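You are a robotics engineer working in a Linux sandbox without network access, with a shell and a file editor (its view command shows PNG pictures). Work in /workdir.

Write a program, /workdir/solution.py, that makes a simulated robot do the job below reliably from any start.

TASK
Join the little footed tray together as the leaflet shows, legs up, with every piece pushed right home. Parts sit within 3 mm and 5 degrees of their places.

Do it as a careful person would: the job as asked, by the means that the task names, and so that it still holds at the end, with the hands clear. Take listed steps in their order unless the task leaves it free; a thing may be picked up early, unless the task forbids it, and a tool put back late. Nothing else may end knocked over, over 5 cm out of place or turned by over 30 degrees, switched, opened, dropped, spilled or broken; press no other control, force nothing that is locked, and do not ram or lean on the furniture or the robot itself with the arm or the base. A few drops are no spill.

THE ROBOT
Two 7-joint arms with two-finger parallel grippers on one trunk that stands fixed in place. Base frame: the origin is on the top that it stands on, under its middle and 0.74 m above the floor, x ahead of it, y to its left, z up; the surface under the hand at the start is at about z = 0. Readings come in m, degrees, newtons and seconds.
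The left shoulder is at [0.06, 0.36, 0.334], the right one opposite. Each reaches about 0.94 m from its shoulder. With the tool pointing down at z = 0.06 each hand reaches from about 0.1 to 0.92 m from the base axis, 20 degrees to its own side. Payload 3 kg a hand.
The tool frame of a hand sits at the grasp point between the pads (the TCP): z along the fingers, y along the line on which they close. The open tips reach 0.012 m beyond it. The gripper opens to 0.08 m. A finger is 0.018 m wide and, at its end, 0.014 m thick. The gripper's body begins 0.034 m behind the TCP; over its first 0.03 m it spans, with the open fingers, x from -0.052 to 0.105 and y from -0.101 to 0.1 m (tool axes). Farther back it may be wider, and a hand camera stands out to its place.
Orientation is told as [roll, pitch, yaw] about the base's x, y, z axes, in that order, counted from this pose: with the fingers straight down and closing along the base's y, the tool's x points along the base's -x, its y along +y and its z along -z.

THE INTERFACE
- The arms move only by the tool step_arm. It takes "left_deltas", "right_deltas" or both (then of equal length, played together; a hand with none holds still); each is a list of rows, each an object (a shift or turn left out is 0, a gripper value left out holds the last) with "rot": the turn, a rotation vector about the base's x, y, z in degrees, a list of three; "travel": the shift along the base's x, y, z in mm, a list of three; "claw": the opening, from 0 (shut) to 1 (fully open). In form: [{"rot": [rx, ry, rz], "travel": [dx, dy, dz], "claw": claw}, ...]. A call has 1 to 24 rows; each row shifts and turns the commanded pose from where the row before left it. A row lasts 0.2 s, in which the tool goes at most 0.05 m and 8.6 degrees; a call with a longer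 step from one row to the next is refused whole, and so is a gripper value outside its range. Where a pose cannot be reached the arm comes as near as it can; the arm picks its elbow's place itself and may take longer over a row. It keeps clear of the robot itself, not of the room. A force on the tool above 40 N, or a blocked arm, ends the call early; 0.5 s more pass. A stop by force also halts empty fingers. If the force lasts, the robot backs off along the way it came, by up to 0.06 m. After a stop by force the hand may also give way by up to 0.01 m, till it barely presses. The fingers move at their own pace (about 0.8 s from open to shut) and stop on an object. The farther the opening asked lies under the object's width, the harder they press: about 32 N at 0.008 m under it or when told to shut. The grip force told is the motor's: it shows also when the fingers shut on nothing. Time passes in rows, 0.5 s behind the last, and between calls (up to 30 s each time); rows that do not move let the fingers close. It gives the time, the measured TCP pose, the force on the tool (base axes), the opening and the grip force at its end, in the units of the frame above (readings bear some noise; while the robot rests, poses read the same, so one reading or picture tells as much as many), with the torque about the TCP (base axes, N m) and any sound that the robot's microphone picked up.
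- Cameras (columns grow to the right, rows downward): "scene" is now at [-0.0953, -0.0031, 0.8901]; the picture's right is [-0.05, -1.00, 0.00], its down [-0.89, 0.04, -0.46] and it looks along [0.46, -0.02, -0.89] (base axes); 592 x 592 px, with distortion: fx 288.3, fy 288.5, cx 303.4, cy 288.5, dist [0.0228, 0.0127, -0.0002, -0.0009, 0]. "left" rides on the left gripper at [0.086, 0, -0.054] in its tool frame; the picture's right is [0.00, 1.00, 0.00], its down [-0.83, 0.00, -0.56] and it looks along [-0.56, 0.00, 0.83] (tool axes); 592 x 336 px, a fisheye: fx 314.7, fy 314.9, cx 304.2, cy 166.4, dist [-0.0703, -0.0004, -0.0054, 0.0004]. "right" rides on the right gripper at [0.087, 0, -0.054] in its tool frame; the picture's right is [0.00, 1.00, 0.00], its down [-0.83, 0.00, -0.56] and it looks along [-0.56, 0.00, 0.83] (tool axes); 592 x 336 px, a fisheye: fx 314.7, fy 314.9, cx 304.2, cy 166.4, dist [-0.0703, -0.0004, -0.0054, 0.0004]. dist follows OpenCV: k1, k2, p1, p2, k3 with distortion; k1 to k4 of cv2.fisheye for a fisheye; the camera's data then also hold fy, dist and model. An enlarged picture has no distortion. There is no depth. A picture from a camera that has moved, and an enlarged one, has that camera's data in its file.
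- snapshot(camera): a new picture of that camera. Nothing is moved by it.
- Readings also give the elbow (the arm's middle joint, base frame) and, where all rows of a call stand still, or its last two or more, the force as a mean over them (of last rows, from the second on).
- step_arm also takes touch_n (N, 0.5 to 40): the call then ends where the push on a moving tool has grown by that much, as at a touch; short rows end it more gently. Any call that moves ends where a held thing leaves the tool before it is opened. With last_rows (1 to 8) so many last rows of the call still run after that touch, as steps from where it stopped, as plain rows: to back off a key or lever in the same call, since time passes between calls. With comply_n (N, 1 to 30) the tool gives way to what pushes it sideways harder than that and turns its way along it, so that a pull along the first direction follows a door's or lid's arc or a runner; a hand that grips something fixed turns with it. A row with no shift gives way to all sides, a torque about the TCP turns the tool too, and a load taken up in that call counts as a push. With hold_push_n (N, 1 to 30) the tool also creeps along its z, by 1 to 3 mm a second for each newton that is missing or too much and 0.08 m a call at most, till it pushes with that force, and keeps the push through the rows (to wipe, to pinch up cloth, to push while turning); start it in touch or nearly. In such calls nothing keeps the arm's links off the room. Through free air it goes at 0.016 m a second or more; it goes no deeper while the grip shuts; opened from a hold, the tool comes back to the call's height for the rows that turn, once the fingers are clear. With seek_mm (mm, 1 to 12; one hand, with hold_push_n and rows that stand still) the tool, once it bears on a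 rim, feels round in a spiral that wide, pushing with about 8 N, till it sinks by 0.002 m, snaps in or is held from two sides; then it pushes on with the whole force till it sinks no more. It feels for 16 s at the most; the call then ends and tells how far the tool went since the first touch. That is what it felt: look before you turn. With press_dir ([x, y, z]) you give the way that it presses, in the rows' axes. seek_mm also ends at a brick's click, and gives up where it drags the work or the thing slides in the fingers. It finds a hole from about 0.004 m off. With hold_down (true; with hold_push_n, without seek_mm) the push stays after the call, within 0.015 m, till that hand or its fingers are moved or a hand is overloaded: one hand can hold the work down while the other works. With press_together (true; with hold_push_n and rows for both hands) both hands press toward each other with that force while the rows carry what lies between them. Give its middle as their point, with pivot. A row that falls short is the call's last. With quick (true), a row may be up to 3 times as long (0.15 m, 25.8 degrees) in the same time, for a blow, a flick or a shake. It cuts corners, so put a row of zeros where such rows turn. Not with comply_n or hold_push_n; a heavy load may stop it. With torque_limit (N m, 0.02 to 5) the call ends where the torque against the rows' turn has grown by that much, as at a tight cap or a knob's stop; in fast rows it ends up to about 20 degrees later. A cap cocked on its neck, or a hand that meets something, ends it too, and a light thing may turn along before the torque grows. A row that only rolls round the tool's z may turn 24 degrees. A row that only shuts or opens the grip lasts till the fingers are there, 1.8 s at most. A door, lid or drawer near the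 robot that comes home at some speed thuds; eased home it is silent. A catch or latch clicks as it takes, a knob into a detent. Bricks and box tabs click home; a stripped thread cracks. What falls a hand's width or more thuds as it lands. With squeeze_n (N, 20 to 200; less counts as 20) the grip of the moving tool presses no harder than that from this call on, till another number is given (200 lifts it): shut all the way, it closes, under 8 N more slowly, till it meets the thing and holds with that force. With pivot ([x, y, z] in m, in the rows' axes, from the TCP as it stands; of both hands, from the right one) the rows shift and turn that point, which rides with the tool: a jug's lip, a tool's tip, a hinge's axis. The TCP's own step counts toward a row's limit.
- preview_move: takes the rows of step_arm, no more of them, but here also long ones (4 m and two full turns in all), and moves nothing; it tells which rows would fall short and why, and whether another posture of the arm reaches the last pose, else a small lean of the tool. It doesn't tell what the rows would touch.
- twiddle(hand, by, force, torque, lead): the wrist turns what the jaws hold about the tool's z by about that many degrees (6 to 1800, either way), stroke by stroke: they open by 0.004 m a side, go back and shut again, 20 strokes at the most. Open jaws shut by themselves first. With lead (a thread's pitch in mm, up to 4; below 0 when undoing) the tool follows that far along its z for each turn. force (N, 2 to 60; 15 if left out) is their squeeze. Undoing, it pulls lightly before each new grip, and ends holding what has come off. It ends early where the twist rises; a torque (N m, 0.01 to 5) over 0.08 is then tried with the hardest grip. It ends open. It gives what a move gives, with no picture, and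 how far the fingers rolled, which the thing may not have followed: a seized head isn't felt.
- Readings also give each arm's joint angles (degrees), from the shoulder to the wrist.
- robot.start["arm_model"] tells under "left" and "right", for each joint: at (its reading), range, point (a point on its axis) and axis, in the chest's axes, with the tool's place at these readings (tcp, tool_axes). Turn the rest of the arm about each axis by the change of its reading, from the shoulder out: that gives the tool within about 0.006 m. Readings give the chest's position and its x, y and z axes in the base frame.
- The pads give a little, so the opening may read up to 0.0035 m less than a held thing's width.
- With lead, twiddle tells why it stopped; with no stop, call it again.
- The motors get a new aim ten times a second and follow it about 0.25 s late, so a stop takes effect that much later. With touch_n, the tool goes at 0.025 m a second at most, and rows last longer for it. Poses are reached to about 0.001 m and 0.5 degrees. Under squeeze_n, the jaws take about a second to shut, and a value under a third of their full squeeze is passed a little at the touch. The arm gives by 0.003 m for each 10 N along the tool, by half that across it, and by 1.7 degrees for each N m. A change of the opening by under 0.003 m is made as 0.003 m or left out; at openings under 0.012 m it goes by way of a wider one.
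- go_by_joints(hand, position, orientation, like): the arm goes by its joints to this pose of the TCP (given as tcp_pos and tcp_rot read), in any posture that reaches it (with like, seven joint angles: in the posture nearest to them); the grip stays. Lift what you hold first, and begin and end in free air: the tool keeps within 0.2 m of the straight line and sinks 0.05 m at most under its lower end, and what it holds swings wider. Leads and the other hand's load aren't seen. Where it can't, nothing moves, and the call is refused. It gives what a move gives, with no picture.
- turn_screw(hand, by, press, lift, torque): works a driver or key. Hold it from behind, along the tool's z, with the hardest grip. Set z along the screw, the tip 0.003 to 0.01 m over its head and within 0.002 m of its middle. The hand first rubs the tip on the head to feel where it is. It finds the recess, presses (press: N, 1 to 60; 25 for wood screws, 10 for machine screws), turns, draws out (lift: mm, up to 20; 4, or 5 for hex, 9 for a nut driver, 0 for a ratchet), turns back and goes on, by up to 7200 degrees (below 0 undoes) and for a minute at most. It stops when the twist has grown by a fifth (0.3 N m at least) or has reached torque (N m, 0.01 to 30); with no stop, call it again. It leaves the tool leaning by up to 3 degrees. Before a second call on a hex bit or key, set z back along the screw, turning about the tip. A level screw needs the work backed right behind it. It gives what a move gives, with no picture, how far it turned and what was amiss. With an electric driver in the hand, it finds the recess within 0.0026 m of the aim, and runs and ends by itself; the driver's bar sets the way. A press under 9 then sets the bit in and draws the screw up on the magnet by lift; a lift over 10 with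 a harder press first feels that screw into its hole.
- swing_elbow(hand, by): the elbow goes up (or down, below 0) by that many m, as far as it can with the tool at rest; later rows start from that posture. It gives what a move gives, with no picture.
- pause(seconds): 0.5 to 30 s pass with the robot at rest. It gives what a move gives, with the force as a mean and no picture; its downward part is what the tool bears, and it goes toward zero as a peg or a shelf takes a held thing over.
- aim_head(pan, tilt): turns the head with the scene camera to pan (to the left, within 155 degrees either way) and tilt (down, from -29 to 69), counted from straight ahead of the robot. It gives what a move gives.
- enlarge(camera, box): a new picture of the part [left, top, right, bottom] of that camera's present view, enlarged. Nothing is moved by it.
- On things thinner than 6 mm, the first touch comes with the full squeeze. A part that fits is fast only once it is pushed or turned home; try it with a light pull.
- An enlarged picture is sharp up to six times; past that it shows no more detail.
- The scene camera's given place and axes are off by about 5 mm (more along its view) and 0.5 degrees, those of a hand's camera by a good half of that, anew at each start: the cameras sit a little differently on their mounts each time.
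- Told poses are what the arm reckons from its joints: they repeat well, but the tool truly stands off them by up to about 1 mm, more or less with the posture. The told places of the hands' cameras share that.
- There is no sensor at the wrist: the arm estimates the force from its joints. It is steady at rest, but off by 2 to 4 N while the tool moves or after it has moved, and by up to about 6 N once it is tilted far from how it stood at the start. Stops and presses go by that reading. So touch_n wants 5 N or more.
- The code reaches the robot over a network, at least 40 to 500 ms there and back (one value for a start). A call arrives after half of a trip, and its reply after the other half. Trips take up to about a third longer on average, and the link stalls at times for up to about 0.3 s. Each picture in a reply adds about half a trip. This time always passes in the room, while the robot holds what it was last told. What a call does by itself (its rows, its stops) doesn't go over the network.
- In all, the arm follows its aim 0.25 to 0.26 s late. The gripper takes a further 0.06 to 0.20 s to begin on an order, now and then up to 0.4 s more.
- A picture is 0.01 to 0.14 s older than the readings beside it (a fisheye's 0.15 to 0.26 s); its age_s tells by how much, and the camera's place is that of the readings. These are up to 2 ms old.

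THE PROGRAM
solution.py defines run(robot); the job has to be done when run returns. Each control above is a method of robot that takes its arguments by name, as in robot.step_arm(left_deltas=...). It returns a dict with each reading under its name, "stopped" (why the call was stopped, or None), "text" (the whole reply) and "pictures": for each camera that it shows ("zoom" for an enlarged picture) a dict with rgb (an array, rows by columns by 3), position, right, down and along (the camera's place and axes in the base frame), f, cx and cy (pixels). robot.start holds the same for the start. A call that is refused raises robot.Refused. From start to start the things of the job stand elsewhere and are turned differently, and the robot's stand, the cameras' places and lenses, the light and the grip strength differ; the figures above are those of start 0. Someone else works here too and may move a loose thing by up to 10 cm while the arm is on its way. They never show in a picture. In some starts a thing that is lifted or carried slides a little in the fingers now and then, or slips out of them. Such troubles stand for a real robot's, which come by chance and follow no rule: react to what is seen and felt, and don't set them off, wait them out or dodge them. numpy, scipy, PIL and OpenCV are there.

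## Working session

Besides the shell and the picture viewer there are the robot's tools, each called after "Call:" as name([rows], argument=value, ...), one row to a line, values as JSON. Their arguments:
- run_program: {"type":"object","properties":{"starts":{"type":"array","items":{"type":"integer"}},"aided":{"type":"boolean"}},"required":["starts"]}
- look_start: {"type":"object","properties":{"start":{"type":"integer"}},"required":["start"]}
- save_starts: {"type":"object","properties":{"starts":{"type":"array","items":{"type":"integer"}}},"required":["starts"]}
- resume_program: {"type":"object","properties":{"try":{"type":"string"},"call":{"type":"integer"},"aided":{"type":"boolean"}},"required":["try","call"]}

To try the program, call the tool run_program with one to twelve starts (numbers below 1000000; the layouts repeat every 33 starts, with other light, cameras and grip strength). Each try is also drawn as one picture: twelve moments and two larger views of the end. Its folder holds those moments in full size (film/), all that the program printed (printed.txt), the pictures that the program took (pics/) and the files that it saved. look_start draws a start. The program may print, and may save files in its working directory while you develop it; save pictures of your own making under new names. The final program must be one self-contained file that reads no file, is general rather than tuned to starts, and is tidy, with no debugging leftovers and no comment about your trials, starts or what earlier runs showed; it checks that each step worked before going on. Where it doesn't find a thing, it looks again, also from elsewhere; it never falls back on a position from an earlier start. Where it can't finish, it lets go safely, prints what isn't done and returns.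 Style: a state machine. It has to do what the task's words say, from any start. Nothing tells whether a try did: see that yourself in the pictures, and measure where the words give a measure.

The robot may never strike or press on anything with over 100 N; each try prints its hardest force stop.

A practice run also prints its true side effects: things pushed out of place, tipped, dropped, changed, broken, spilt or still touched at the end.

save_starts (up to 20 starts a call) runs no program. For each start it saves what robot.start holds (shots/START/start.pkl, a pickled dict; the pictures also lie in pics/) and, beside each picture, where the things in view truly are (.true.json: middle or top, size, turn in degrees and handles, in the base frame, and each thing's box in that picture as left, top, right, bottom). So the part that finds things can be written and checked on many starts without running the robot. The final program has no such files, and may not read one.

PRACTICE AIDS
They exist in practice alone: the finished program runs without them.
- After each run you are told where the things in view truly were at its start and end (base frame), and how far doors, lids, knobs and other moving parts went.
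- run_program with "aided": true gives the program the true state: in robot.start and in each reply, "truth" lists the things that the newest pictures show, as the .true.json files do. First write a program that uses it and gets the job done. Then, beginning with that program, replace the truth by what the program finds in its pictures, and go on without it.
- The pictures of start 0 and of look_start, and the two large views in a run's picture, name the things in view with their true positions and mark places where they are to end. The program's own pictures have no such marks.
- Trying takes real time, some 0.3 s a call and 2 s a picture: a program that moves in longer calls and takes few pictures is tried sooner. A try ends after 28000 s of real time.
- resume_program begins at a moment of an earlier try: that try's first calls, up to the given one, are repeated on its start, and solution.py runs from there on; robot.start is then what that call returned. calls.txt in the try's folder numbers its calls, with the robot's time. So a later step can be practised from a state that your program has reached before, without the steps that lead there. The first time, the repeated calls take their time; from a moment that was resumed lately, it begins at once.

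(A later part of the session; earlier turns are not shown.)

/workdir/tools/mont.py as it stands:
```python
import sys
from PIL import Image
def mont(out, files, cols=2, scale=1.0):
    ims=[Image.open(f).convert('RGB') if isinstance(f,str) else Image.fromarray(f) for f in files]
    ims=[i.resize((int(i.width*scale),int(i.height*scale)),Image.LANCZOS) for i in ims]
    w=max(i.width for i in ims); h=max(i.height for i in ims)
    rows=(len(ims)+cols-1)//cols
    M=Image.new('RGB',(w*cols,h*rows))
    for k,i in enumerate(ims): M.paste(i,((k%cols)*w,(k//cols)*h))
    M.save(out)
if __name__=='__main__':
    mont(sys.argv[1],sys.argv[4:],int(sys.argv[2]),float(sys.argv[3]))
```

```bash
cd /workdir && cat src/e_arm.py src/f_plan.py
```

```text
# ---------------------------------------------------------------------------------------------
# The arms and cameras
# ---------------------------------------------------------------------------------------------

MAX_ROWS = 24
FAST, CARRY, GUARDED = 42.0, 30.0, 12.0  # mm for each row
PARK_HEIGHT = 420.0
STICTION = np.array([0.55, 0.55, 0.55, 0.35, 0.35, 0.35])  # how far a free tool may rest off its aim


class Trouble(Exception):
    """A step did not work out."""


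def limb(start, end, thickness):
    length = np.linalg.norm(end - start)
    return Thing('arm', Shape([block(thickness, thickness, -50, length + 50, tone=VAGUE)]),
                 shift(*start) @ swing(Z, end - start))


def line_between(start, end, step):
    """Poses along the straight way, at most a step and 8 degrees apart."""
    distance, angle = apart(start, end)
    count = int(max(distance / step, angle / 8)) + 1
    return [displaced(start, difference(start, end) * (k + 1) / count) for k in range(count)]


def rows_through(start, poses):
    steps = [difference(first, second) for first, second in zip([start] + poses, poses)]
    return [{'travel': step[:3].tolist(), 'rot': step[3:].tolist()} for step in steps]


class Arm:
    def __init__(self, rig, side):
        start = rig.robot.start
        self.rig, self.side, self.sign = rig, side, 1 if side == 'left' else -1
        self.shoulder = np.add(start['chest position'], start['arm_model'][side]['point'][0]) * 1000
        self.mount_error = np.zeros(6)
        self.held = self.grip = None  # the piece in the fingers and its pose in the tool frame
        self.read(start)
        self.aim = self.pose
        self.camera = (inverse(self.pose) @ camera_pose(start['pictures'][side]))[:3, 3]
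        self.home = self.from_polar([430, 58 * self.sign, PARK_HEIGHT, 0, 0, 0])

    def read(self, reply):
        axes = Rotation.from_euler('xyz', reply[f'{self.side}_tcp_rot'], degrees=True).as_matrix()
        self.pose = pose(np.array(reply[f'{self.side}_tcp_pos']) * 1000, axes) @ TOOL_DOWN
        self.elbow = np.array(reply[f'{self.side}_elbow']) * 1000
        self.gap = reply[f'{self.side}_finger_gap'] * 1000
        self.force = np.array(reply[f'{self.side}_force'])
        if self.held:
            self.held.pose = self.pose @ self.grip

    def take(self, piece):
        self.held, self.grip = piece, inverse(self.pose) @ piece.pose

    @property
    def empty(self):
        return self.gap < 4.0

    # What the arm can reach, and the room it takes.

    def wrist_frames(self, tools):
        """The tool frames turned about their z so that x points to the shoulder."""
        frames = np.array(tools)
        frames[..., :3, 1] = unit(np.cross(frames[..., :3, 2], self.shoulder - frames[..., :3, 3]))
        frames[..., :3, 0] = np.cross(frames[..., :3, 1], frames[..., :3, 2])
        return frames

    def strain(self, tools):
        """0 for a comfortable tool pose; about 1 where the arm comes to its limits."""
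        tools = np.asarray(tools)
        wrists = self.wrist_frames(tools)
        stretch = np.linalg.norm((wrists @ np.r_[WRIST_CENTRE, 1])[..., :3] - self.shoulder, axis=-1)
        cosine, sine = ((tools[..., :3, 0] * wrists[..., :3, axis]).sum(-1) for axis in (0, 1))
        twist = wrapped(45 * self.sign - heading((cosine, sine)))
        nearness = np.linalg.norm(tools[..., :2, 3] - self.shoulder[:2], axis=-1)
        lean = np.degrees(np.arccos(np.clip(-tools[..., 2, 2], -1, 1)))
        excess = [(stretch - 600) / 105, (340 - stretch) / 120, (np.abs(twist) - 120) / 38,
                  (380 - nearness) / 170, lean / 100]
        return (np.maximum(excess, 0) ** 2).sum(0)

    def room(self, tools, things):
        """The least room around the hand and the wrist, without the fingers, at the tool poses."""
        return min(clearance(PALM, tools, things), clearance(WRIST, self.wrist_frames(tools), things))

    def fingers(self):
        return Thing('fingers', fingers_shape(round(self.gap)), self.pose)

    def body(self):
        wrist = self.wrist_frames(self.pose)
        return [self.fingers(), Thing('palm', PALM, self.pose), Thing('wrist', WRIST, wrist),
                limb(self.shoulder, self.elbow, 140),
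                limb(self.elbow, transform(wrist, WRIST_CENTRE), 130)]

    # Ways. Long ones go round the shoulder, which keeps the last joint within its range.

    def polar(self, tool):
        """Radius, bearing and height of the tool, its lean (two numbers) and its twist."""
        offset = tool[:3, 3] - self.shoulder
        local = turn(Z, -heading(offset)) @ tool @ TOOL_DOWN
        lean = swing(Z, local[:3, 2])
        twist = wrapped(heading(lean[:3, :3].T @ local[:3, 0]), -45 * self.sign)
        return np.r_[np.linalg.norm(offset[:2]), heading(offset), tool[2, 3], difference(np.eye(4), lean)[3:5], twist]

    def from_polar(self, values):
        radius, bearing, height, lean_x, lean_y, twist = values
        return (shift(*self.shoulder[:2]) @ turn(Z, bearing) @ shift(radius, 0, height)
                @ motion(np.array([0, 0, 0, lean_x, lean_y, 0])) @ turn(Z, twist) @ TOOL_DOWN)

    def way(self, start, stops, step):
        poses = []
        for end in stops:
            if (apart(start, end) < (170, 15)).all():
                poses += line_between(start, end, step)
            else:
                first, last = self.polar(start), self.polar(end)
                change = last - first
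                length = np.linalg.norm([change[0], np.radians(change[1]) * max(first[0], last[0]), change[2]])
                angle = abs(change[1] + change[5]) + np.linalg.norm(change[3:5])
                for share in np.linspace(0, 1, int(max(length / step, angle / 7.8)) + 2)[1:]:
                    poses += line_between(poses[-1] if poses else start, self.from_polar(first + change * share), 49)
            start = end
        return poses

    def reaches(self, stops):
        """Asks the robot whether the arm can go through these poses from where it stands."""
        poses, start = [], self.aim
        for end in stops:
            fine = self.way(start, [end], FAST)
            poses, start = poses + fine[::-max(6, len(fine) // 4)][::-1], end
        try:
            reply = self.rig.robot.preview_move(**{f'{self.side}_deltas': rows_through(self.aim, poses)})
        except self.rig.robot.Refused:
            return False
        return 'fall short' not in reply['text']

    # Moving.

    def play(self, poses, opening=None, pressing=False, **options):
        """Sends the tool through the poses; gives the reason if it was stopped, else None."""
        for first in range(0, len(poses), MAX_ROWS):
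            part, start = poses[first:first + MAX_ROWS], self.aim
            rows = rows_through(start, part)
            if opening is not None:
                rows[0]['claw'] = float(np.clip(opening / FULL_OPENING, 0, 1))
            stopped = self.rig.call('step_arm', **{f'{self.side}_deltas': rows}, **options)['stopped']
            self.aim = part[-1]
            if stopped:
                self.aim = min(line_between(start, part[-1], 0.2), key=lambda p: apart(p, self.pose).sum())
            if stopped or not pressing:
                self.aim = displaced(self.pose, np.clip(difference(self.pose, self.aim), -STICTION, STICTION))
            if stopped:
                return stopped
        return None

    def go(self, stops, opening=None):
        """A move through free air that ends at rest."""
        for _ in range(2):
            poses = self.way(self.aim, stops, CARRY if self.held else FAST)
            stopped = self.play(poses + poses[-1:] * 2, opening)
            if stopped:
                raise Trouble(f'the {self.side} arm was stopped: {stopped}')
            if (apart(self.pose, stops[-1]) < (2.0, 1.2)).all():
                return
            stops = stops[-1:]
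        raise Trouble(f'the {self.side} arm fell short')

    def feel(self, goal, step=GUARDED, force=8.0, opening=None):
        """A slow straight move that ends at a touch; tells whether it was stopped."""
        return self.play(line_between(self.aim, goal, step), opening, touch_n=force) is not None

    def set_opening(self, opening):
        self.play([self.aim] * 2, opening)


class Rig:
    """The robot's controls, with both arms' readings kept up to date."""

    def __init__(self, robot):
        self.robot = robot
        self.arms = [Arm(self, side) for side in ('left', 'right')]
        self.scene_error = np.zeros(6)
        self.lenses = dict(robot.start['pictures'])
        self.scene_pose = camera_pose(self.lenses['scene'])

    def call(self, control, **arguments):
        try:
            reply = getattr(self.robot, control)(**arguments)
        except self.robot.Refused as refusal:
            raise Trouble(f'{control} was refused: {refusal}') from refusal
        if 'left_tcp_pos' in reply:
            for arm in self.arms:
                arm.read(reply)
        return reply

    def other(self, arm):
        return self.arms[arm is self.arms[0]]

    def picture(self, camera, box=None):
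        if box is None:
            return self.call('snapshot', camera=camera)['pictures'][camera]
        return self.call('enlarge', camera=camera, box=[int(n) for n in box])['pictures']['zoom']

    def hand_view(self, arm, enlarged=False):
        height, width = self.lenses[arm.side]['rgb'].shape[:2]
        box = [(width - height) / 2, 0, (width + height) / 2, height] if enlarged else None
        self.call('pause', seconds=0.5)
        view = View(self.picture(arm.side, box), arm.mount_error, [arm.fingers(), TRUNK] + self.other(arm).body())
        view.told[:3, 3] = transform(arm.pose, arm.camera)  # keeps the camera rigid with the tool's reading
        return view

    def scene_view(self, point=None, radius=200.0):
        """The scene camera's whole picture, or the part around a point."""
        box, lens = None, self.lenses['scene']
        if point is not None:
            local, size = transform(inverse(self.scene_pose), point), lens['rgb'].shape[0]
            half = np.clip(lens['f'] * radius / local[2], size / 12, size / 2)
            middle = np.clip(local[:2] / local[2] * lens['f'] + (lens['cx'], lens['cy']), half, size - half)
            box = np.r_[middle - half, middle + half]
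        return View(self.picture('scene', box), self.scene_error,
                    [TRUNK] + [part for arm in self.arms for part in arm.body()])


# ---------------------------------------------------------------------------------------------
# Planning: which hand takes which piece, how, and where to
# ---------------------------------------------------------------------------------------------

MAX_STRAIN = 1.15
SAFE_HEIGHT = 155.0  # of the tool: its fingers are then above every piece, wherever it stands
PALM_ROOM, FINGER_ROOM, TRAVEL_ROOM = 4.0, 1.2, 18.0

Grasp = namedtuple('Grasp', 'cost tool hold opening')
Seat = namedtuple('Seat', 'place goal')  # the goal is the piece's pose in the panel's frame
Handover = namedtuple('Handover', 'where grasp')  # the piece's pose in the air; the taker's grasp there


def raised(frame, height):
    return shift(z=max(height - frame[2, 3], 0)) @ frame


def stand_off(tool):
    """Where the hand stops to look before it goes in along its own axis."""
    return tool @ shift(z=-np.clip((SAFE_HEIGHT - tool[2, 3]) / max(-tool[2, 2], 0.3), 70, 170))


def grasps(kind, where):
    """Ways to take a piece at this pose from above, whether or not there is room for them."""
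    found = []
    for hold, sign in itertools.product(kind.holds, (1, -1)):
        closing = sign * where[:3, :3] @ hold.axis
        slope = abs(90 - angle_between(closing, Z))
        if slope > 50:
            continue
        for ease in (0, 0.35, 0.7, 1) if slope > 4 else (0,):
            across = unit(closing * [1, 1, 1 - ease])
            down = unit(across * across[2] - Z)
            upright = pose(transform(where, hold.point), np.c_[np.cross(across, down), across, down])
            blind = hold.point[0] * (where[:3, 0] @ upright[:3, 0]) < 0
            found += [Grasp(hold.cost + blind + abs(pitch) / 50 + ease * slope / 30,
                            upright @ turn(Y, pitch), hold, hold.width + 20)
                      for pitch in (0, -15, 15, -30, 30, -45, 45)]
    return found


def fitted_in(arm, grasp, piece, obstacles):
    """The grasp as deep and as wide open as there is room for; None if there is none."""
    reach = ((transform(piece.pose, piece.shape.corners) - grasp.tool[:3, 3]) @ grasp.tool[:3, 2]).min()
    near = [thing for thing in obstacles if clearance(fingers_shape(50), grasp.tool, [thing]) < 60]
    for back in np.arange(0, min(FINGER_TIP - 5 - reach, 14) + 0.1, 1.0):
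        tool = grasp.tool @ shift(z=-back)
        if clearance(fingers_shape(grasp.hold.width), tool, near) < FINGER_ROOM:
            continue
        way_in = [tool @ shift(z=-distance) for distance in (0, 15, 35, 60, 100)]
        for spare in (20, 13, 8):
            if clearance(fingers_shape(grasp.hold.width + spare), way_in, near) >= FINGER_ROOM:
                way_out = [shift(z=height) @ tool for height in (30, 70, 130)]
                if min(arm.room(way_in + way_out, obstacles), arm.room(way_in, [piece])) < PALM_ROOM:
                    return None
                return grasp._replace(cost=grasp.cost + (20 - spare) / 40, tool=tool, opening=grasp.hold.width + spare)
    return None


def has_room(arm, tool, width, obstacles):
    """Whether the hand can come down to this pose and open there."""
    way = [shift(z=height) @ tool for height in (0, 20, 45, 80, 130)]
    return (clearance(fingers_shape(round(width) + 14), way, obstacles) >= FINGER_ROOM
            and arm.room(way, obstacles) >= PALM_ROOM)


def lift_strain(arm, tools):
    """The strain at the tool poses and above them, whichever is more."""
    return np.maximum(arm.strain(tools), arm.strain(shift(z=110) @ tools))


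def meeting_poses(giver, taker, giver_tool, taker_tool):
    """Poses in the air for a piece with two tools on it (given in its frame), easiest first."""
    wrists = [transform(tool, -200 * Z) for tool in (giver_tool, taker_tool)]
    up = unit(-giver_tool[:3, 2] - taker_tool[:3, 2])
    leftward = unit(np.cross(np.cross(up, (wrists[0] - wrists[1]) * giver.sign), up))
    frame = pose((giver_tool[:3, 3] + taker_tool[:3, 3]) / 2, np.c_[np.cross(leftward, up), leftward, up])
    poses = np.array([shift(x, y, z) @ turn(Z, yaw) @ inverse(frame) for x in (560, 480, 400) for y in (-90, 0, 90)
                      for z in (230, 330) for yaw in (-25, 0, 25)])
    strains = np.maximum(giver.strain(poses @ giver_tool), taker.strain(poses @ taker_tool))
    return [poses[n] for n in np.argsort(strains + poses[:, 2, 3] / 2000) if strains[n] < 0.8]


def hands_part(giver_tool, giver_gap, taker_tool, taker_gap):
    """Whether two hands on one piece keep clear of each other, also on their ways in and out."""
    for tool, gap, other, other_gap in ((giver_tool, giver_gap, taker_tool, taker_gap),
                                        (taker_tool, taker_gap, giver_tool, giver_gap)):
        way = [tool @ shift(z=-distance) for distance in (0, 20, 45, 80)]
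        still = [Thing('palm', PALM, other), Thing('fingers', fingers_shape(round(other_gap)), other)]
        if min(clearance(shape, way, still) for shape in (PALM, fingers_shape(round(gap)))) < 6:
            return False
    return True


class Bench:
    """What is known to be where, and what follows from it for the hands."""

    def __init__(self):
        self.panel, self.boards, self.leaflet, self.pieces = None, [], None, []

    def things(self, *without):
        everything = [self.panel, self.leaflet] + self.boards + [p for p in self.pieces if not p.lost]
        return [thing for thing in everything if thing and thing not in without]

    def obstacles(self, *without):
        margins = [Thing('leaflet', LEAFLET_ZONE, self.leaflet.pose)] if self.leaflet else []
        return self.things(self.leaflet, *without) + margins + [TRUNK, TABLE]

    def tray(self):
        return [self.panel] + [piece for piece in self.pieces if piece.place is not None]

    def loose(self, kind=None):
        return [p for p in self.pieces if p.place is None and not p.lost and kind in (None, p.kind)]

    def seats(self, kind):
        taken = [piece.place for piece in self.pieces if piece.kind is kind]
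        return [Seat(place, where @ spin) for place, where in enumerate(kind.places) if place not in taken
                for spin in kind.symmetries]

    def next_kind(self):
        return next((kind for kind in LEAFLET_ORDER if self.seats(kind)), None)

    def misfit(self, piece):
        """The seat nearest to where the piece is, and how far its worst corner is from there."""
        kind, local = piece.kind, inverse(self.panel.pose) @ piece.pose
        seats = [Seat(place, where @ spin) for place, where in enumerate(kind.places) for spin in kind.symmetries]
        errors = [transform(local, kind.shape.corners) - transform(seat.goal, kind.shape.corners) for seat in seats]
        best = int(np.argmin([np.linalg.norm(error, axis=1).max() for error in errors]))
        return seats[best], errors[best]

    def burden(self, piece):
        """Another loose piece that is in the way of lifting this one."""
        lifted = [shift(z=height) @ piece.pose for height in (6, 15, 30)]
        return next((other for other in self.loose() if other is not piece
                     and clearance(piece.shape, lifted, [other]) < -1.5), None)

    def seat_strains(self, arm, kind, grips):
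        """The free seats, the tool's pose at each for each grip, and the strain there."""
        seats = self.seats(kind)
        tools = self.panel.pose @ np.array([seat.goal for seat in seats]) @ np.linalg.inv(grips)[:, None]
        return seats, tools, lift_strain(arm, tools)

    def placements(self, arm, piece, grip, width, preferred=None):
        """The seats that a piece can be brought to with this grip, best first."""
        seats, (tools,), (strains,) = self.seat_strains(arm, piece.kind, [grip])
        costs = strains + [0.6 * (seat.place != preferred) for seat in seats]
        return (seats[n] for n in np.argsort(costs)
                if strains[n] < MAX_STRAIN and has_room(arm, tools[n], width, self.obstacles(piece)))

    def ranked_grasps(self, arms, pieces):
        """(cost, arm, piece, grasp, place) for taking a piece to a place in one go, cheapest first."""
        options, table = [], np.full((len(pieces), len(pieces[0].kind.places)), 9.0)
        for (row, piece), arm in itertools.product(enumerate(pieces), arms):
            ways = grasps(piece.kind, piece.pose)
            tools = np.array([grasp.tool for grasp in ways])
            seats, ends, strains = self.seat_strains(arm, piece.kind, np.linalg.inv(tools) @ piece.pose)
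            at_piece = lift_strain(arm, tools)[:, None]
            costs = strains + at_piece + np.array([[grasp.cost] for grasp in ways]) + 0.3 * piece.failures
            costs += np.linalg.norm(ends[..., :3, 3] - tools[:, None, :3, 3], axis=2) / 1000
            costs += np.abs(tools[:, None, :3, 0] - ends[..., :3, 0]).sum(2) / 30
            for way, number in np.argwhere(np.maximum(strains, at_piece) < MAX_STRAIN):
                place = seats[number].place
                options.append((costs[way, number], row, place, arm, ways[way]))
                table[row, place] = min(table[row, place], costs[way, number])
        shares = set(zip(*linear_sum_assignment(table ** 2)))
        options = [(cost + 0.6 * ((row, place) not in shares), arm, pieces[row], grasp, place)
                   for cost, row, place, arm, grasp in options]
        return sorted(options, key=lambda option: option[0])

    def handovers(self, giver, taker, piece, grip, width):
        """Ways to pass a piece to the other hand such that this one can bring it to a seat."""
        options = []
        for seat in self.seats(piece.kind):
            where = self.panel.pose @ seat.goal
            for grasp in grasps(piece.kind, where):
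                strain = lift_strain(taker, grasp.tool)
                if strain < MAX_STRAIN and grasp.cost < 1:
                    options.append((strain + grasp.cost, inverse(where) @ grasp.tool, grasp, where))
        for _, local, grasp, where in sorted(options, key=lambda option: option[0]):
            if (not hands_part(inverse(grip), width + 14, local, grasp.opening)
                    or clearance(PALM, local, [Thing('piece', piece.shape, np.eye(4))]) < PALM_ROOM
                    or not has_room(taker, where @ local, grasp.hold.width, self.obstacles(piece))):
                continue
            for meeting in meeting_poses(giver, taker, inverse(grip), local)[:12]:
                tools = ((giver, meeting @ inverse(grip)), (taker, meeting @ local))
                if all(arm.room([tool, tool @ shift(z=-90)], self.obstacles(piece)) > TRAVEL_ROOM for arm, tool in tools):
                    yield Handover(meeting, grasp._replace(tool=meeting @ local))
                    break

    def free_spots(self, arm, piece, grip, width):
        """Tool poses that lay a held piece on the table, between the things that stand on it."""
        standing = np.concatenate([transform(t.pose, t.shape.corners)[:, :2] for t in [self.panel] + self.boards])
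        table = cv2.convexHull(np.r_[standing, [(60, -360), (60, 360)]].astype(np.float32))
        lowest = transform(piece.pose, piece.shape.corners)[:, 2].min()
        spots = np.array([shift(x, y, -lowest) @ turn(Z, yaw) @ shift(*-piece.middle[:2]) @ piece.pose
                          for x in range(150, 760, 25) for y in range(-600, 601, 25) for yaw in range(-90, 90, 30)])
        costs = lift_strain(arm, spots @ inverse(grip)) + np.linalg.norm(spots[:, :2, 3] - piece.middle[:2], axis=1) / 500
        others = [thing for thing in self.obstacles(piece) if thing is not TABLE]
        for where in spots[np.argsort(costs)[:2500]]:
            corners, tool = transform(where, piece.shape.corners), where @ inverse(grip)
            if (all(cv2.pointPolygonTest(table, (x, y), False) > 0 for x, y, _ in corners)
                    and clearance(piece.shape, where, others) > 22 and lift_strain(arm, tool) < 0.7
                    and has_room(arm, tool, width + 20, others) and arm.room([tool], [TABLE]) > PALM_ROOM):
                yield tool

    def viewpoints(self, arm, point, distance, count=3):
        """Tool poses from which the hand's camera sees a point, from directions far apart."""
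        found = []
        for yaw in range(0, 360, 15):
            tool = shift(*point) @ turn(Z, yaw) @ TOOL_DOWN @ shift(*-(HAND_CAMERA + distance * HAND_CAMERA_AXIS))
            eye = transform(tool, HAND_CAMERA)
            walls = [thing for thing in (self.leaflet, TRUNK) if thing]
            if (arm.strain(tool) < 0.5 and cast(eye, unit(point - eye)[None], walls)[0][0] > distance
                    and min(arm.room([tool], self.obstacles()),
                            clearance(fingers_shape(80), tool, self.obstacles())) > TRAVEL_ROOM):
                found.append(tool)
        found.sort(key=lambda tool: arm.polar(tool)[5])
        chosen = [found[int(n)] for n in np.unique(np.linspace(0, len(found) - 1, count).round())] if found else []
        ends = [abs(arm.polar(tool)[5] - arm.polar(arm.aim)[5]) for tool in chosen]
        return chosen[::-1] if chosen and ends[-1] < ends[0] else chosen
```

```bash
cd /workdir && cat src/g_states.py
```

```text
# ---------------------------------------------------------------------------------------------
# The job, as a state machine: each state does one step, checks it and returns the next state
# ---------------------------------------------------------------------------------------------

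MAX_SETBACKS = 40
# How far the tray, a lying piece (x along it) and a held piece (tool axes) may be off: most
# likely, and after a small push or slide.
TRAY_DOUBTS = np.array([[0.8, 0.8, 0.6, 0.12, 0.12, 0.25], [5, 5, 1.5, 0.3, 0.3, 2.5]])
PIECE_DOUBTS = np.array([[0.8, 0.8, 0.8, 0.5, 0.4, 0.5], LOOSE_DOUBT])
GRIP_DOUBTS = np.array([[0.6, 0.4, 0.6, 0.3, 0.3, 0.3], [5, 0.5, 5, 0.5, 5, 0.5]])

Job = namedtuple('Job', 'arm piece grasp place')


class Assembler:
    def __init__(self, robot):
        self.rig, self.bench = Rig(robot), Bench()
        self.calibrated = set()
        self.job = self.seat = self.focus = None
        self.setbacks = self.tries = 0

    def run(self):
        state = self.survey
        while state:
            try:
                state = state()
            except Trouble as trouble:
                print(f'Setback: {trouble}.')
                self.setbacks += 1
                state = self.recover if self.setbacks < MAX_SETBACKS else self.finish

    # Getting about.

    def route(self, arm, start, goal, load=None, grip=None):
        """Stops on the lowest clear way from one tool pose to another."""
        obstacles = [thing for thing in self.bench.obstacles(load) if thing is not TABLE]
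        for height in np.arange(0 if load else SAFE_HEIGHT, PARK_HEIGHT + 60, 20):
            stops = [raised(start, height), raised(goal, height)]
            tools = np.array(stops[:1] + arm.way(stops[0], stops[1:], 30))
            if ((not load or clearance(load.shape, tools @ grip, obstacles + [TABLE]) > TRAVEL_ROOM)
                    and clearance(fingers_shape(60), tools, obstacles) > TRAVEL_ROOM
                    and arm.room(tools, obstacles) > TRAVEL_ROOM):
                break
        else:
            stops = [raised(start, 330), raised(goal, 330)]
        return [stop for before, stop in zip([start] + stops, stops + [goal]) if apart(before, stop).max() > 0.01] or [goal]

    def travel(self, arm, goal, opening=None):
        arm.go(self.route(arm, arm.aim, goal, arm.held, arm.grip), opening)

    def park(self, *arms):
        for arm in arms:
            if not arm.held and (apart(arm.pose, arm.home) > 5).any():
                self.travel(arm, arm.home, FULL_OPENING)

    def can_go(self, arm, *stops):
        self.park(self.rig.other(arm))
        return arm.reaches(self.route(arm, arm.aim, stops[0], arm.held, arm.grip) + list(stops[1:]))

    # Looking.

    def look_around(self, point, distance=420.0, arm=None, enlarged=True):
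        """Views of a point from up to three directions, by the hand that gets round it best."""
        arm = arm or min(self.rig.arms, key=lambda a: abs(np.linalg.norm((point - a.shoulder)[:2]) - 480))
        views = []
        for tool in self.bench.viewpoints(arm, point, distance):
            if self.can_go(arm, tool):
                self.travel(arm, tool, FULL_OPENING)
                views.append(self.rig.hand_view(arm, enlarged))
        return views

    def tray_view(self):
        """The scene camera's close view of the tray, aligned to it."""
        view = self.rig.scene_view(self.bench.panel.middle + 70 * Z, 190)
        refine([view], self.bench.tray(), self.bench.things(), [CameraError(view.shot_error, (1.5, 1.5, 1.5, 0.02, 0.02, 0.1))], (2.5, 1.5, 0.8))
        return view

    def find_standing(self, views, name, shape, centre, radius):
        thing = Thing(name, shape, np.eye(4))
        return thing if hunt(views, thing, self.bench.things(), centre, radius) > SEEN else None

    def follow_tray(self, views):
        """Refits the panel with what is joined to it; tells whether it is still about there."""
        self.move_tray(levelled(self.bench.panel.pose))
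        return follow(views, self.bench.tray(), self.bench.things(), TRAY_DOUBTS)

    def move_tray(self, where):
        change = where @ inverse(self.bench.panel.pose)
        for thing in self.bench.tray():
            thing.pose = change @ thing.pose

    def follow_piece(self, views, piece):
        return follow(views, [piece], self.bench.things(), PIECE_DOUBTS, piece.pose @ lengthwise(piece))

    def follow_held(self, views, arm):
        askew = np.array([0, 1.5, 0, 6, 0, 0]) * (not self.squarely_held(arm))
        seen = follow(views, [arm.held], self.bench.things(), GRIP_DOUBTS + askew, arm.pose)
        arm.take(arm.held)
        return seen

    def squarely_held(self, arm):
        return abs(arm.gap - self.job.grasp.hold.width + 0.4) < 1.2

    def calibrate(self, views):
        """Adjusts the cameras' mounts and the standing things to all the views together."""
        bench = self.bench
        things = bench.things(bench.leaflet)
        for thing in things:
            thing.pose = levelled(thing.pose)
        for view in views:
            fit([view], things, [bench.leaflet] if bench.leaflet else [],
                CameraError(view.shot_error, (9, 9, 6, 0.6, 0.6, 0.8)))
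        mounts = [self.rig.scene_error] + [arm.mount_error for arm in self.rig.arms]
        unknowns = [CameraError(mount, MOUNT_DOUBT) for mount in mounts]
        unknowns += [CameraError(view.shot_error, SHOT_DOUBT) for view in views]
        unknowns += [Shifting([thing], (30, 30, 0.05, 0.02, 0.02, 5)) for thing in things]
        refine(views, things, bench.things(), unknowns, (3.0, 2.0, 1.2, 0.8))

    # The states.

    def survey(self):
        """Finds the panel, the boards with their pieces and the leaflet, and calibrates the cameras."""
        rig, bench = self.rig, self.bench
        for arm in rig.arms:
            arm.go([raised(arm.aim, PARK_HEIGHT), arm.home], FULL_OPENING)
        whole, ahead = rig.scene_view(), np.array([300.0, 0, 0])
        bench.panel = self.find_standing([whole], 'panel', PANEL, ahead, 750)
        if not bench.panel:
            raise Trouble('the panel is not in sight')
        middle = bench.panel.middle
        views = [rig.scene_view(middle, 480)]
        for _ in range(2):
            bench.boards += filter(None, [self.find_standing(views, 'board', LOADED_BOARD, middle, 600)])
        bench.leaflet = self.find_standing([whole], 'leaflet', LEAFLET, ahead, 750)
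        looks = [self.look_around(transform(board.pose, np.array([0, 35, 10]))) for board in bench.boards]
        self.calibrate(views + sum(looks, []))
        if bench.leaflet:
            track([whole], [bench.leaflet], bench.things(), STANDING_DOUBT)
        for board, look in zip(bench.boards, looks):
            board.shape = BOARD
            bench.pieces += [Piece(kind, board.pose @ where) for kind in LEAFLET_ORDER for where in kind.shelf]
            runner = Piece(RUNNER, board.pose @ shift(0, 116, 16))
            runner.lost = True
            bench.pieces.append(runner)
        for look in looks:
            self.review(look)
        return self.choose

    def review(self, views):
        """Checks each piece that the views show, and hunts in them for the lost ones."""
        bench = self.bench
        for piece in bench.pieces:
            if not piece.lost and exposure(views, piece, bench.things()) > 0.6:
                piece.lost = not self.follow_piece(views, piece)
                if piece.lost or not self.settled(piece):
                    piece.place = None
        for piece in sorted(bench.pieces, key=lambda p: -np.ptp(p.shape.corners, axis=0).max()):
            before = piece.pose
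            if piece.lost and exposure(views, piece, []) > 0.5:
                piece.lost = hunt(views, piece, bench.things(), piece.middle, 260) < SEEN
                if piece.lost:
                    piece.pose = before
                else:
                    self.settled(piece)

    def settled(self, piece):
        """Whether the piece sits right home in a place; if so, it is booked as joined there."""
        seat, errors = self.bench.misfit(piece)
        if np.linalg.norm(errors[:, :2], axis=1).max() > 3.0 or errors[:, 2].max() > 1.8:
            return False
        piece.place, piece.pose = seat.place, self.bench.panel.pose @ seat.goal
        return True

    def search(self):
        """Looks again at the spot in doubt."""
        views = self.look_around(self.focus * [1, 1, 0] + [0, 0, 20])
        if views:
            if exposure(views, self.bench.panel, self.bench.things()) > 0.5 and not self.follow_tray(views):
                panel = Thing('panel', PANEL, self.bench.panel.pose)
                if hunt(views, panel, self.bench.things(*self.bench.tray()), panel.middle, 160) > SEEN:
                    self.move_tray(min((panel.pose @ spin for spin in HALF_TURNS),
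                                       key=lambda where: apart(where, self.bench.panel.pose)[1]))
            self.review(views)
        return self.choose

    def choose(self):
        """Picks the next piece in the leaflet's order, and the hand and the grasp for it."""
        bench = self.bench
        kind = bench.next_kind()
        if kind is None:
            return self.inspect
        lost = [piece for piece in bench.pieces if piece.lost]
        if not bench.loose(kind):
            if not lost:
                return self.finish
            self.focus = lost[0].middle
            raise Trouble(f'a {lost[0].name} is not found')
        for job in self.jobs(self.rig.arms, bench.loose(kind)):
            if self.can_go(job.arm, stand_off(job.grasp.tool), job.grasp.tool):
                self.job = job
                return self.approach
        self.focus = bench.loose(kind)[0].middle
        raise Trouble(f'no hand can take a {kind.name}')

    def jobs(self, arms, pieces):
        """Feasible ways to go on with one of the pieces: straight to its seat, else by a detour."""
        bench, tested = self.bench, set()
        free = [piece for piece in pieces if not bench.burden(piece)]
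        for _, arm, piece, grasp, place in bench.ranked_grasps(arms, free) if free else []:
            if (arm, id(grasp)) not in tested:
                tested.add((arm, id(grasp)))
                grasp = fitted_in(arm, grasp, piece, bench.obstacles(piece))
                if grasp and any(bench.placements(arm, piece, inverse(grasp.tool) @ piece.pose, grasp.hold.width)):
                    yield Job(arm, piece, grasp, place)
        for job in itertools.islice(self.any_grasps(arms, free), 12):
            grip = inverse(job.grasp.tool) @ job.piece.pose
            if any(bench.handovers(job.arm, self.rig.other(job.arm), job.piece, grip, job.grasp.hold.width)):
                yield job
        yield from itertools.islice(self.any_grasps(arms, [bench.burden(piece) or piece for piece in pieces]), 6)

    def any_grasps(self, arms, pieces):
        options = [(lift_strain(arm, grasp.tool), arm, piece, grasp)
                   for arm in arms for piece in pieces for grasp in grasps(piece.kind, piece.pose)]
        for strain, arm, piece, grasp in sorted(options, key=lambda option: option[0] + option[3].cost):
            grasp = strain < MAX_STRAIN and fitted_in(arm, grasp, piece, self.bench.obstacles(piece))
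            if grasp:
                yield Job(arm, piece, grasp, None)

    def approach(self):
        """Stops short of the piece and looks where exactly it is."""
        arm, piece, grasp, _ = self.job
        self.focus, expected = piece.middle, piece.pose
        self.travel(arm, stand_off(grasp.tool), FULL_OPENING)
        if not self.follow_piece([self.rig.hand_view(arm)], piece):
            piece.lost = True
            raise Trouble(f'the {piece.name} is not where it was')
        if (apart(expected @ lengthwise(piece), piece.pose @ lengthwise(piece)) > 2.5).any():
            return self.choose
        self.job = self.job._replace(grasp=grasp._replace(tool=piece.pose @ inverse(expected) @ grasp.tool))
        return self.grasp

    def grasp(self):
        arm, piece, grasp, _ = self.job
        piece.failures += 1
        arm.go([stand_off(grasp.tool)], grasp.opening)
        self.close_on(arm, piece, grasp)
        if arm.feel(shift(z=20) @ arm.aim, force=12):
            raise Trouble(f'the {piece.name} does not come up')
        self.tries = 0
        return self.carry

    def close_on(self, arm, piece, grasp):
        """Goes in from the stand-off and shuts the fingers, which square the piece up between them."""
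        if arm.feel(grasp.tool) and apart(arm.pose, grasp.tool)[0] > 3:
            raise Trouble(f'the fingers met something on the way to the {piece.name}')
        arm.set_opening(0)
        if not -3.5 < arm.gap - grasp.hold.width < 6:
            arm.set_opening(grasp.opening)
            raise Trouble(f'the fingers missed the {piece.name}')
        arm.take(piece)
        point, axis = transform(arm.grip, grasp.hold.point), arm.grip[:3, :3] @ grasp.hold.axis
        aligned = np.sign(axis[1]) * Y if self.squarely_held(arm) else axis * [0, 1, 1]
        arm.grip = shift(*point * [1, 0, 1]) @ swing(axis, aligned) @ shift(*-point) @ arm.grip
        piece.pose = arm.pose @ arm.grip

    def hover_pose(self, arm, seat, height):
        """The tool's pose that holds the piece that high above its seat."""
        return self.bench.panel.pose @ shift(z=height) @ seat.goal @ inverse(arm.grip)

    def leeway(self, piece):
        """A leg comes down a little outside its corner, to pass the aprons' ends."""
        outward = np.sign(self.seat.goal[:3, 3]) * [1, 1, 0] * 2.5 * (piece.kind is LEG)
        return shift(*self.bench.panel.pose[:3, :3] @ outward)

    def carry(self):
        """Brings the held piece over a seat, or to whatever detour it needs."""
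        arm, piece, _, place = self.job
        if piece.kind is not self.bench.next_kind() or self.tries > 8:
            return self.set_down
        for seat in itertools.islice(self.bench.placements(arm, piece, arm.grip, arm.gap, place), 4):
            hover = raised(self.hover_pose(arm, seat, piece.kind.entry + 20), SAFE_HEIGHT)
            if self.can_go(arm, hover, self.hover_pose(arm, seat, 0)):
                self.seat, self.job = seat, self.job._replace(place=seat.place)
                self.travel(arm, hover)
                return self.line_up
        return self.hand_over

    def line_up(self):
        """Measures the held piece and the tray in one picture."""
        arm, piece = self.job.arm, self.job.piece
        self.focus = self.bench.panel.middle
        before = self.hover_pose(arm, self.seat, 0)
        views = [self.rig.hand_view(arm)]
        self.tries += 1
        if not self.follow_tray(views):
            raise Trouble('the tray is not where it was')
        if not self.follow_held(views + [self.tray_view()], arm):
            raise Trouble(f'the {piece.name} is not in the fingers as it was')
        return self.carry if (apart(before, self.hover_pose(arm, self.seat, 0)) > (4, 2.5)).any() else self.insert

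    def height_left(self, arm):
        return (inverse(self.bench.panel.pose) @ arm.held.pose @ inverse(self.seat.goal))[2, 3]

    def insert(self):
        """Lowers the piece into its joint by feel and presses it home."""
        arm, piece = self.job.arm, self.job.piece
        entry = piece.kind.entry
        lined_up = self.hover_pose(arm, self.seat, entry + 3)
        arm.go([self.leeway(piece) @ raised(lined_up, arm.aim[2, 3])])
        blocked = arm.feel(self.leeway(piece) @ lined_up)
        if not blocked:
            arm.go([lined_up])
            error = difference(arm.pose, lined_up) * [1, 1, 0, 0, 0, 1]
            home = displaced(self.hover_pose(arm, self.seat, -1.5), 0.5 * error)
            arm.go([raised(home, arm.aim[2, 3])]) if np.abs(error).max() > 0.3 else None
            arm.feel(home, step=2.0 if entry < 20 else 3.0, force=7)
        if self.height_left(arm) > 2.5:
            arm.feel(shift(z=6) @ raised(arm.aim, lined_up[2, 3]), force=15)
            raise Trouble(f'the {piece.name} did not go in')
        arm.play(line_between(arm.aim, shift(z=-3) @ arm.aim, 1.0), pressing=True)
        return self.release

    def release(self):
        """Lets go, backs off and looks whether the piece sits right home."""
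        arm, piece = self.job.arm, self.job.piece
        arm.play(line_between(arm.aim, arm.pose, 2.0), pressing=True)
        self.let_go(arm)
        piece.pose = self.bench.panel.pose @ self.seat.goal
        views = [self.rig.hand_view(arm)]
        if not (self.follow_tray(views) and self.follow_piece(views + [self.tray_view()], piece) and self.settled(piece)):
            raise Trouble(f'the {piece.name} does not look home')
        print(f'Joined a {piece.name}.')
        return self.choose

    def let_go(self, arm):
        arm.held = arm.grip = None
        arm.set_opening(arm.gap + 14)
        arm.feel(arm.aim @ shift(z=-35), force=15)
        arm.go([arm.aim @ shift(z=-45)], FULL_OPENING)

    def hand_over(self):
        """Passes the piece to the other hand, which takes it the way it has to go in."""
        giver, piece = self.job.arm, self.job.piece
        taker = self.rig.other(giver)
        for where, grasp in itertools.islice(self.bench.handovers(giver, taker, piece, giver.grip, giver.gap), 6):
            if self.can_go(giver, where @ inverse(giver.grip)) and self.can_go(taker, grasp.tool @ shift(z=-90), grasp.tool):
                break
        else:
            return self.set_down
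        self.travel(giver, where @ inverse(giver.grip))
        self.travel(taker, grasp.tool @ shift(z=-90), FULL_OPENING)
        if not self.follow_held([self.rig.hand_view(giver), self.rig.hand_view(taker)], giver):
            raise Trouble(f'the {piece.name} is not in the fingers as it was')
        grasp = grasp._replace(tool=piece.pose @ inverse(where) @ grasp.tool)
        taker.go([grasp.tool @ shift(z=-60)], grasp.opening)
        self.job = Job(taker, piece, grasp, None)
        self.close_on(taker, piece, grasp)
        self.let_go(giver)
        self.park(giver)
        return self.carry

    def set_down(self):
        """Lays the held piece on a free spot of the table."""
        arm, piece = self.job.arm, self.job.piece
        for tool in itertools.islice(self.bench.free_spots(arm, piece, arm.grip, arm.gap), 5):
            if self.can_go(arm, shift(z=30) @ tool, tool):
                self.travel(arm, shift(z=30) @ tool)
                arm.feel(shift(z=-4) @ tool, step=3.0, force=6)
                self.let_go(arm)
                self.focus = piece.middle
                return self.search
        raise Trouble(f'there is no spot for the {piece.name}')

    def recover(self):
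        """After a setback: goes on with what is still held, else backs off and looks again."""
        for arm in self.rig.arms:
            if arm.held and arm.empty:
                self.focus, arm.held.lost, arm.held = arm.held.middle, True, None
            if not arm.held and (apart(arm.pose, arm.home) > 5).any():
                arm.feel(arm.aim @ shift(z=-50), force=20)
        if not self.bench.pieces:
            self.bench = Bench()
            return self.survey
        return self.carry if self.job and self.job.arm.held else self.search

    def inspect(self):
        """Looks at the whole tray from three sides."""
        views = self.look_around(self.bench.panel.middle + 50 * Z, 380)
        self.follow_tray(views)
        self.review(views)
        return self.choose if self.bench.next_kind() else self.finish

    def finish(self):
        """Takes the hands away and reports."""
        self.park(*self.rig.arms)
        missing = Counter(kind.name for kind in LEAFLET_ORDER for _ in {seat.place for seat in self.bench.seats(kind)})
        print('Not joined: ' + ', '.join(f'{n} x {name}' for name, n in missing.items()) if missing else 'The tray is joined.')


def run(robot):
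    Assembler(robot).run()
```

```bash
cd /workdir && cat src/z_dev.py tools/dv.py tools/sh.py
```

```text
# ======== development hooks (not part of the final program) ========
import pickle, time, traceback, builtins
np.set_printoptions(precision=1, suppress=True, linewidth=200)
LOG = dict(pics=[], events=[])
DEV = {}
def _d(T):
    return '%s %s' % (T[:3, 3].round(1), Rotation.from_matrix(T[:3, :3]).as_euler('xyz', degrees=True).round(1))
def _world(A):
    b = A.bench
    return [(t.name, t.pose.copy(), getattr(t, 'place', None), getattr(t, 'lost', False), t.shape is LOADED_BOARD) for t in [b.panel, b.leaflet] + b.boards + b.pieces if t]
def _wrap(obj, name, after):
    f = getattr(obj, name)
    def g(*a, **k):
        r = f(*a, **k); after(r, *a, **k); return r
    setattr(obj, name, g)
def _hooks(A):
    rig = A.rig; G = globals(); n = [0]
    def pic(p, camera, box=None):
        LOG['pics'].append(dict(camera=camera, box=box, picture=p, state=DEV.get('state'), world=_world(A), mounts=[a.mount_error.copy() for a in rig.arms] + [rig.scene_error.copy()],
            arms=[(a.pose, a.gap, a.elbow, a.held and A.bench.pieces.index(a.held), a.grip) for a in rig.arms], truth=DEV.get('truth')))
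        print('   pic', len(LOG['pics']) - 1, camera)
    _wrap(rig, 'picture', pic)
    def call(r, control, **k):
        n[0] += 1
        if r.get('truth'): DEV['truth'] = r['truth']
        if 'clock' in r: DEV['clock'] = r['clock']
        if control == 'step_arm':
            a = rig.arms['right_deltas' in k]
            known = ('clock', 'left_', 'right_', 'chest', 'head')
            extra = [l for l in r['text'].split('\n') if l and not l.startswith(known) and 'joints allow a turn' not in l]
            if 'touch_n' in k or extra or DEV.get('state') in ('insert', 'grasp'):
                print('    %s %s F%s gap %.1f %s' % (a.side[0], _d(a.pose @ TOOL_DOWN), a.force, a.gap, ' | '.join(extra)[:230]))
    _wrap(rig, 'call', call)
    for a in rig.arms:
        _wrap(a, 'reaches', lambda r, stops, a=a: r or print('   unreachable', a.side, [a.polar(s).round() for s in stops], a.strain(stops).round(2)))
    tr = G['track']
    def track(views, things, scenery, doubt, frame=None):
        t = things[0]; f = shift(*t.middle) if frame is None else frame; p = t.pose
        q = tr(views, things, scenery, doubt, frame)
        if not DEV.get('hunting'): print('   track', t.name, 'q %.2f' % q, difference(np.eye(4), inverse(f) @ t.pose @ inverse(p) @ f), 'sd', doubt[0])
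        return q
    G['track'] = track
    hu = G['hunt']
    def hunt(views, thing, *a, **k):
        DEV['hunting'] = 1; t0 = time.time(); q = hu(views, thing, *a, **k); DEV['hunting'] = 0
        print('   hunt', thing.name, 'q %.2f' % q, _d(thing.pose @ lengthwise(thing)), '%.1fs' % (time.time() - t0)); return q
    G['hunt'] = hunt
    _wrap(A, 'calibrate', lambda r, *a: print('   mounts', [np.round(m, 2).tolist() for m in [x.mount_error for x in rig.arms] + [rig.scene_error]]))
    def mis(r, piece):
        if np.abs(r[1]).max() < 15: print('   misfit', piece.name, 'xy %.1f z %.1f..%.1f' % (np.linalg.norm(r[1][:, :2], axis=1).max(), r[1][:, 2].min(), r[1][:, 2].max()))
    _wrap(Bench, 'misfit', lambda r, b, piece: mis(r, piece))
    _wrap(A, 'height_left', lambda r, a: print('   height left %.1f' % r))
    for name in STATES:
        def mk(name, f):
            def g(*a):
                DEV['state'] = name; j = A.job
                print('[%s] t=%.0f cpu=%.0f' % (name, DEV.get('clock', 0), time.process_time() - DEV['t0']), ('%s %s cost %.2f open %d place %s' % (j.arm.side, j.piece.name, j.grasp.cost, j.grasp.opening, j.place)) if name == 'approach' else '')
                if DEV.get('stop') and DEV['stop'](A, name): return None
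                return f(*a)
            return g
        if hasattr(A, name): setattr(A, name, mk(name, getattr(A, name)))
STATES = 'survey search choose approach grasp carry line_up insert release hand_over set_down recover inspect finish find_tray nudge'.split()
def run(robot):
    DEV.clear(); DEV['t0'] = time.process_time(); LOG['pics'].clear()
    out = open('log.txt', 'w'); tail = []
    def pr(*a, **k):
        s = ' '.join(str(x) for x in a); out.write(s + '\n'); out.flush()
        if s.startswith(('Setback', 'Not', 'The tray', 'Traceback')): tail.append(s)
    globals()['print'] = pr
    globals()['MAX_SETBACKS'] = globals().get('_MAX', 6)
    A = Assembler(robot); _hooks(A); globals().get('_setup', lambda A: 0)(A)
    try:
        A.run()
    except Exception:
        pr(traceback.format_exc())
    LOG['world'] = _world(A); LOG['start'] = dict(robot.start)
    pickle.dump(LOG, open('log.pkl', 'wb'))
    builtins.print('\n'.join(tail[:6] + tail[6:][-2:]))
# offline helpers: load the program's pieces and draw fits
import glob,pickle,sys,json,time
sys.path.insert(0,'/workdir/tools')
from mont import mont
exec(compile(''.join(open(f).read() for f in sorted(glob.glob('/workdir/src/[a-y]_*.py'))),'main','exec'))
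np.set_printoptions(precision=2,suppress=True,linewidth=160)
def draw(view,things,scenery=(),scale=1):
    im=np.clip(view.image[...,:3],0,255).astype(np.uint8).copy()
    if scale!=1: im=cv2.resize(im,None,fx=scale,fy=scale,interpolation=cv2.INTER_CUBIC)
    for e in visible_edges([view],list(things),list(scenery)):
        e.scan(3); m=e.likelihoods(np.zeros(len(e.points)),1.1).max(1)
        for u,k in zip(e.pixels,m):
            u=(u+.5)*scale-.5
            cv2.circle(im,(int(u[0]*16),int(u[1]*16)),16,(0,255,0) if k>.4 else (255,255,0) if k>.15 else (0,120,255),-1,cv2.LINE_AA,4)
    return im
def desc(T):
    return '%s rpy %s'%(T[:3,3].round(1),Rotation.from_matrix(T[:3,:3]).as_euler('xyz',degrees=True).round(2))
def ld(f): return pickle.load(open(f,'rb'))
def pic(f): return list(ld(f)['pictures'].values())[0]
def tool_of(s,h): return pose(np.array(s[h+'_tcp_pos'])*1000,Rotation.from_euler('xyz',s[h+'_tcp_rot'],degrees=True).as_matrix())@TOOL_DOWN
KINDS={k.name:k for k in LEAFLET_ORDER}
class FakeRobot:
    class Refused(Exception): pass
    def __init__(s,start): s.start=start if "pictures" in start else dict(start,pictures=ld("/workdir/shots/0/start.pkl")["pictures"])
_logs={}
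def log_of(run):
    f=glob.glob('/workdir/runs/%s*/log.pkl'%run)[0]
    if f not in _logs: _logs[f]=ld(f)
    return _logs[f]
def bench_of(world):
    b=Bench()
    for name,T,place,lost,loaded in world:
        if name=='panel': b.panel=Thing(name,PANEL,T.copy())
        elif name=='leaflet': b.leaflet=Thing(name,LEAFLET,T.copy())
        elif name=='board': b.boards.append(Thing(name,LOADED_BOARD if loaded else BOARD,T.copy()))
        else:
            p=Piece(KINDS[name],T.copy()); p.place=place; p.lost=lost; b.pieces.append(p)
    return b
def restore(run,i,wi=None,A=None):
    """Assembler and view as they were at picture i (world and mounts as at picture wi)"""
    L=log_of(run); e=L['pics'][i]; w=L['pics'][i if wi is None else wi]
    if A is None:
        A=Assembler(FakeRobot(L['start'])); A.bench=bench_of(w['world'])
        for m,x in zip([a.mount_error for a in A.rig.arms]+[A.rig.scene_error],w['mounts']): m[:]=x
    for a,(T,gap,el,held,grip) in zip(A.rig.arms,e['arms']):
        a.pose=a.aim=T; a.gap=gap; a.elbow=el; a.held=A.bench.pieces[held] if grip is not None and held is not None else None; a.grip=grip
    A.rig.picture=lambda *a:e["picture"]; A.rig.call=lambda *a,**k:None
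    v=A.rig.scene_view() if e['camera']=='scene' else A.rig.hand_view(A.rig.arms[e['camera']=='right'])
    return A,v
def show(run,ids,after=0,cols=2,scale=1,out='/workdir/view/a.png',dots=True):
    ims=[]
    for i in ids:
        A,v=restore(run,i,min(i+after,len(log_of(run)['pics'])-1)); ims.append(draw(v,A.bench.things() if dots and A.bench.things() else [TABLE],scale=scale))
    mont(out,ims,cols,1)
exec(open('/workdir/tools/dv.py').read())
# sh.py run after cols scale ids...   (after<0: no dots)
show(sys.argv[1],[int(x) for x in sys.argv[5:]],max(int(sys.argv[2]),0),int(sys.argv[3]),float(sys.argv[4]),dots=int(sys.argv[2])>=0)
```

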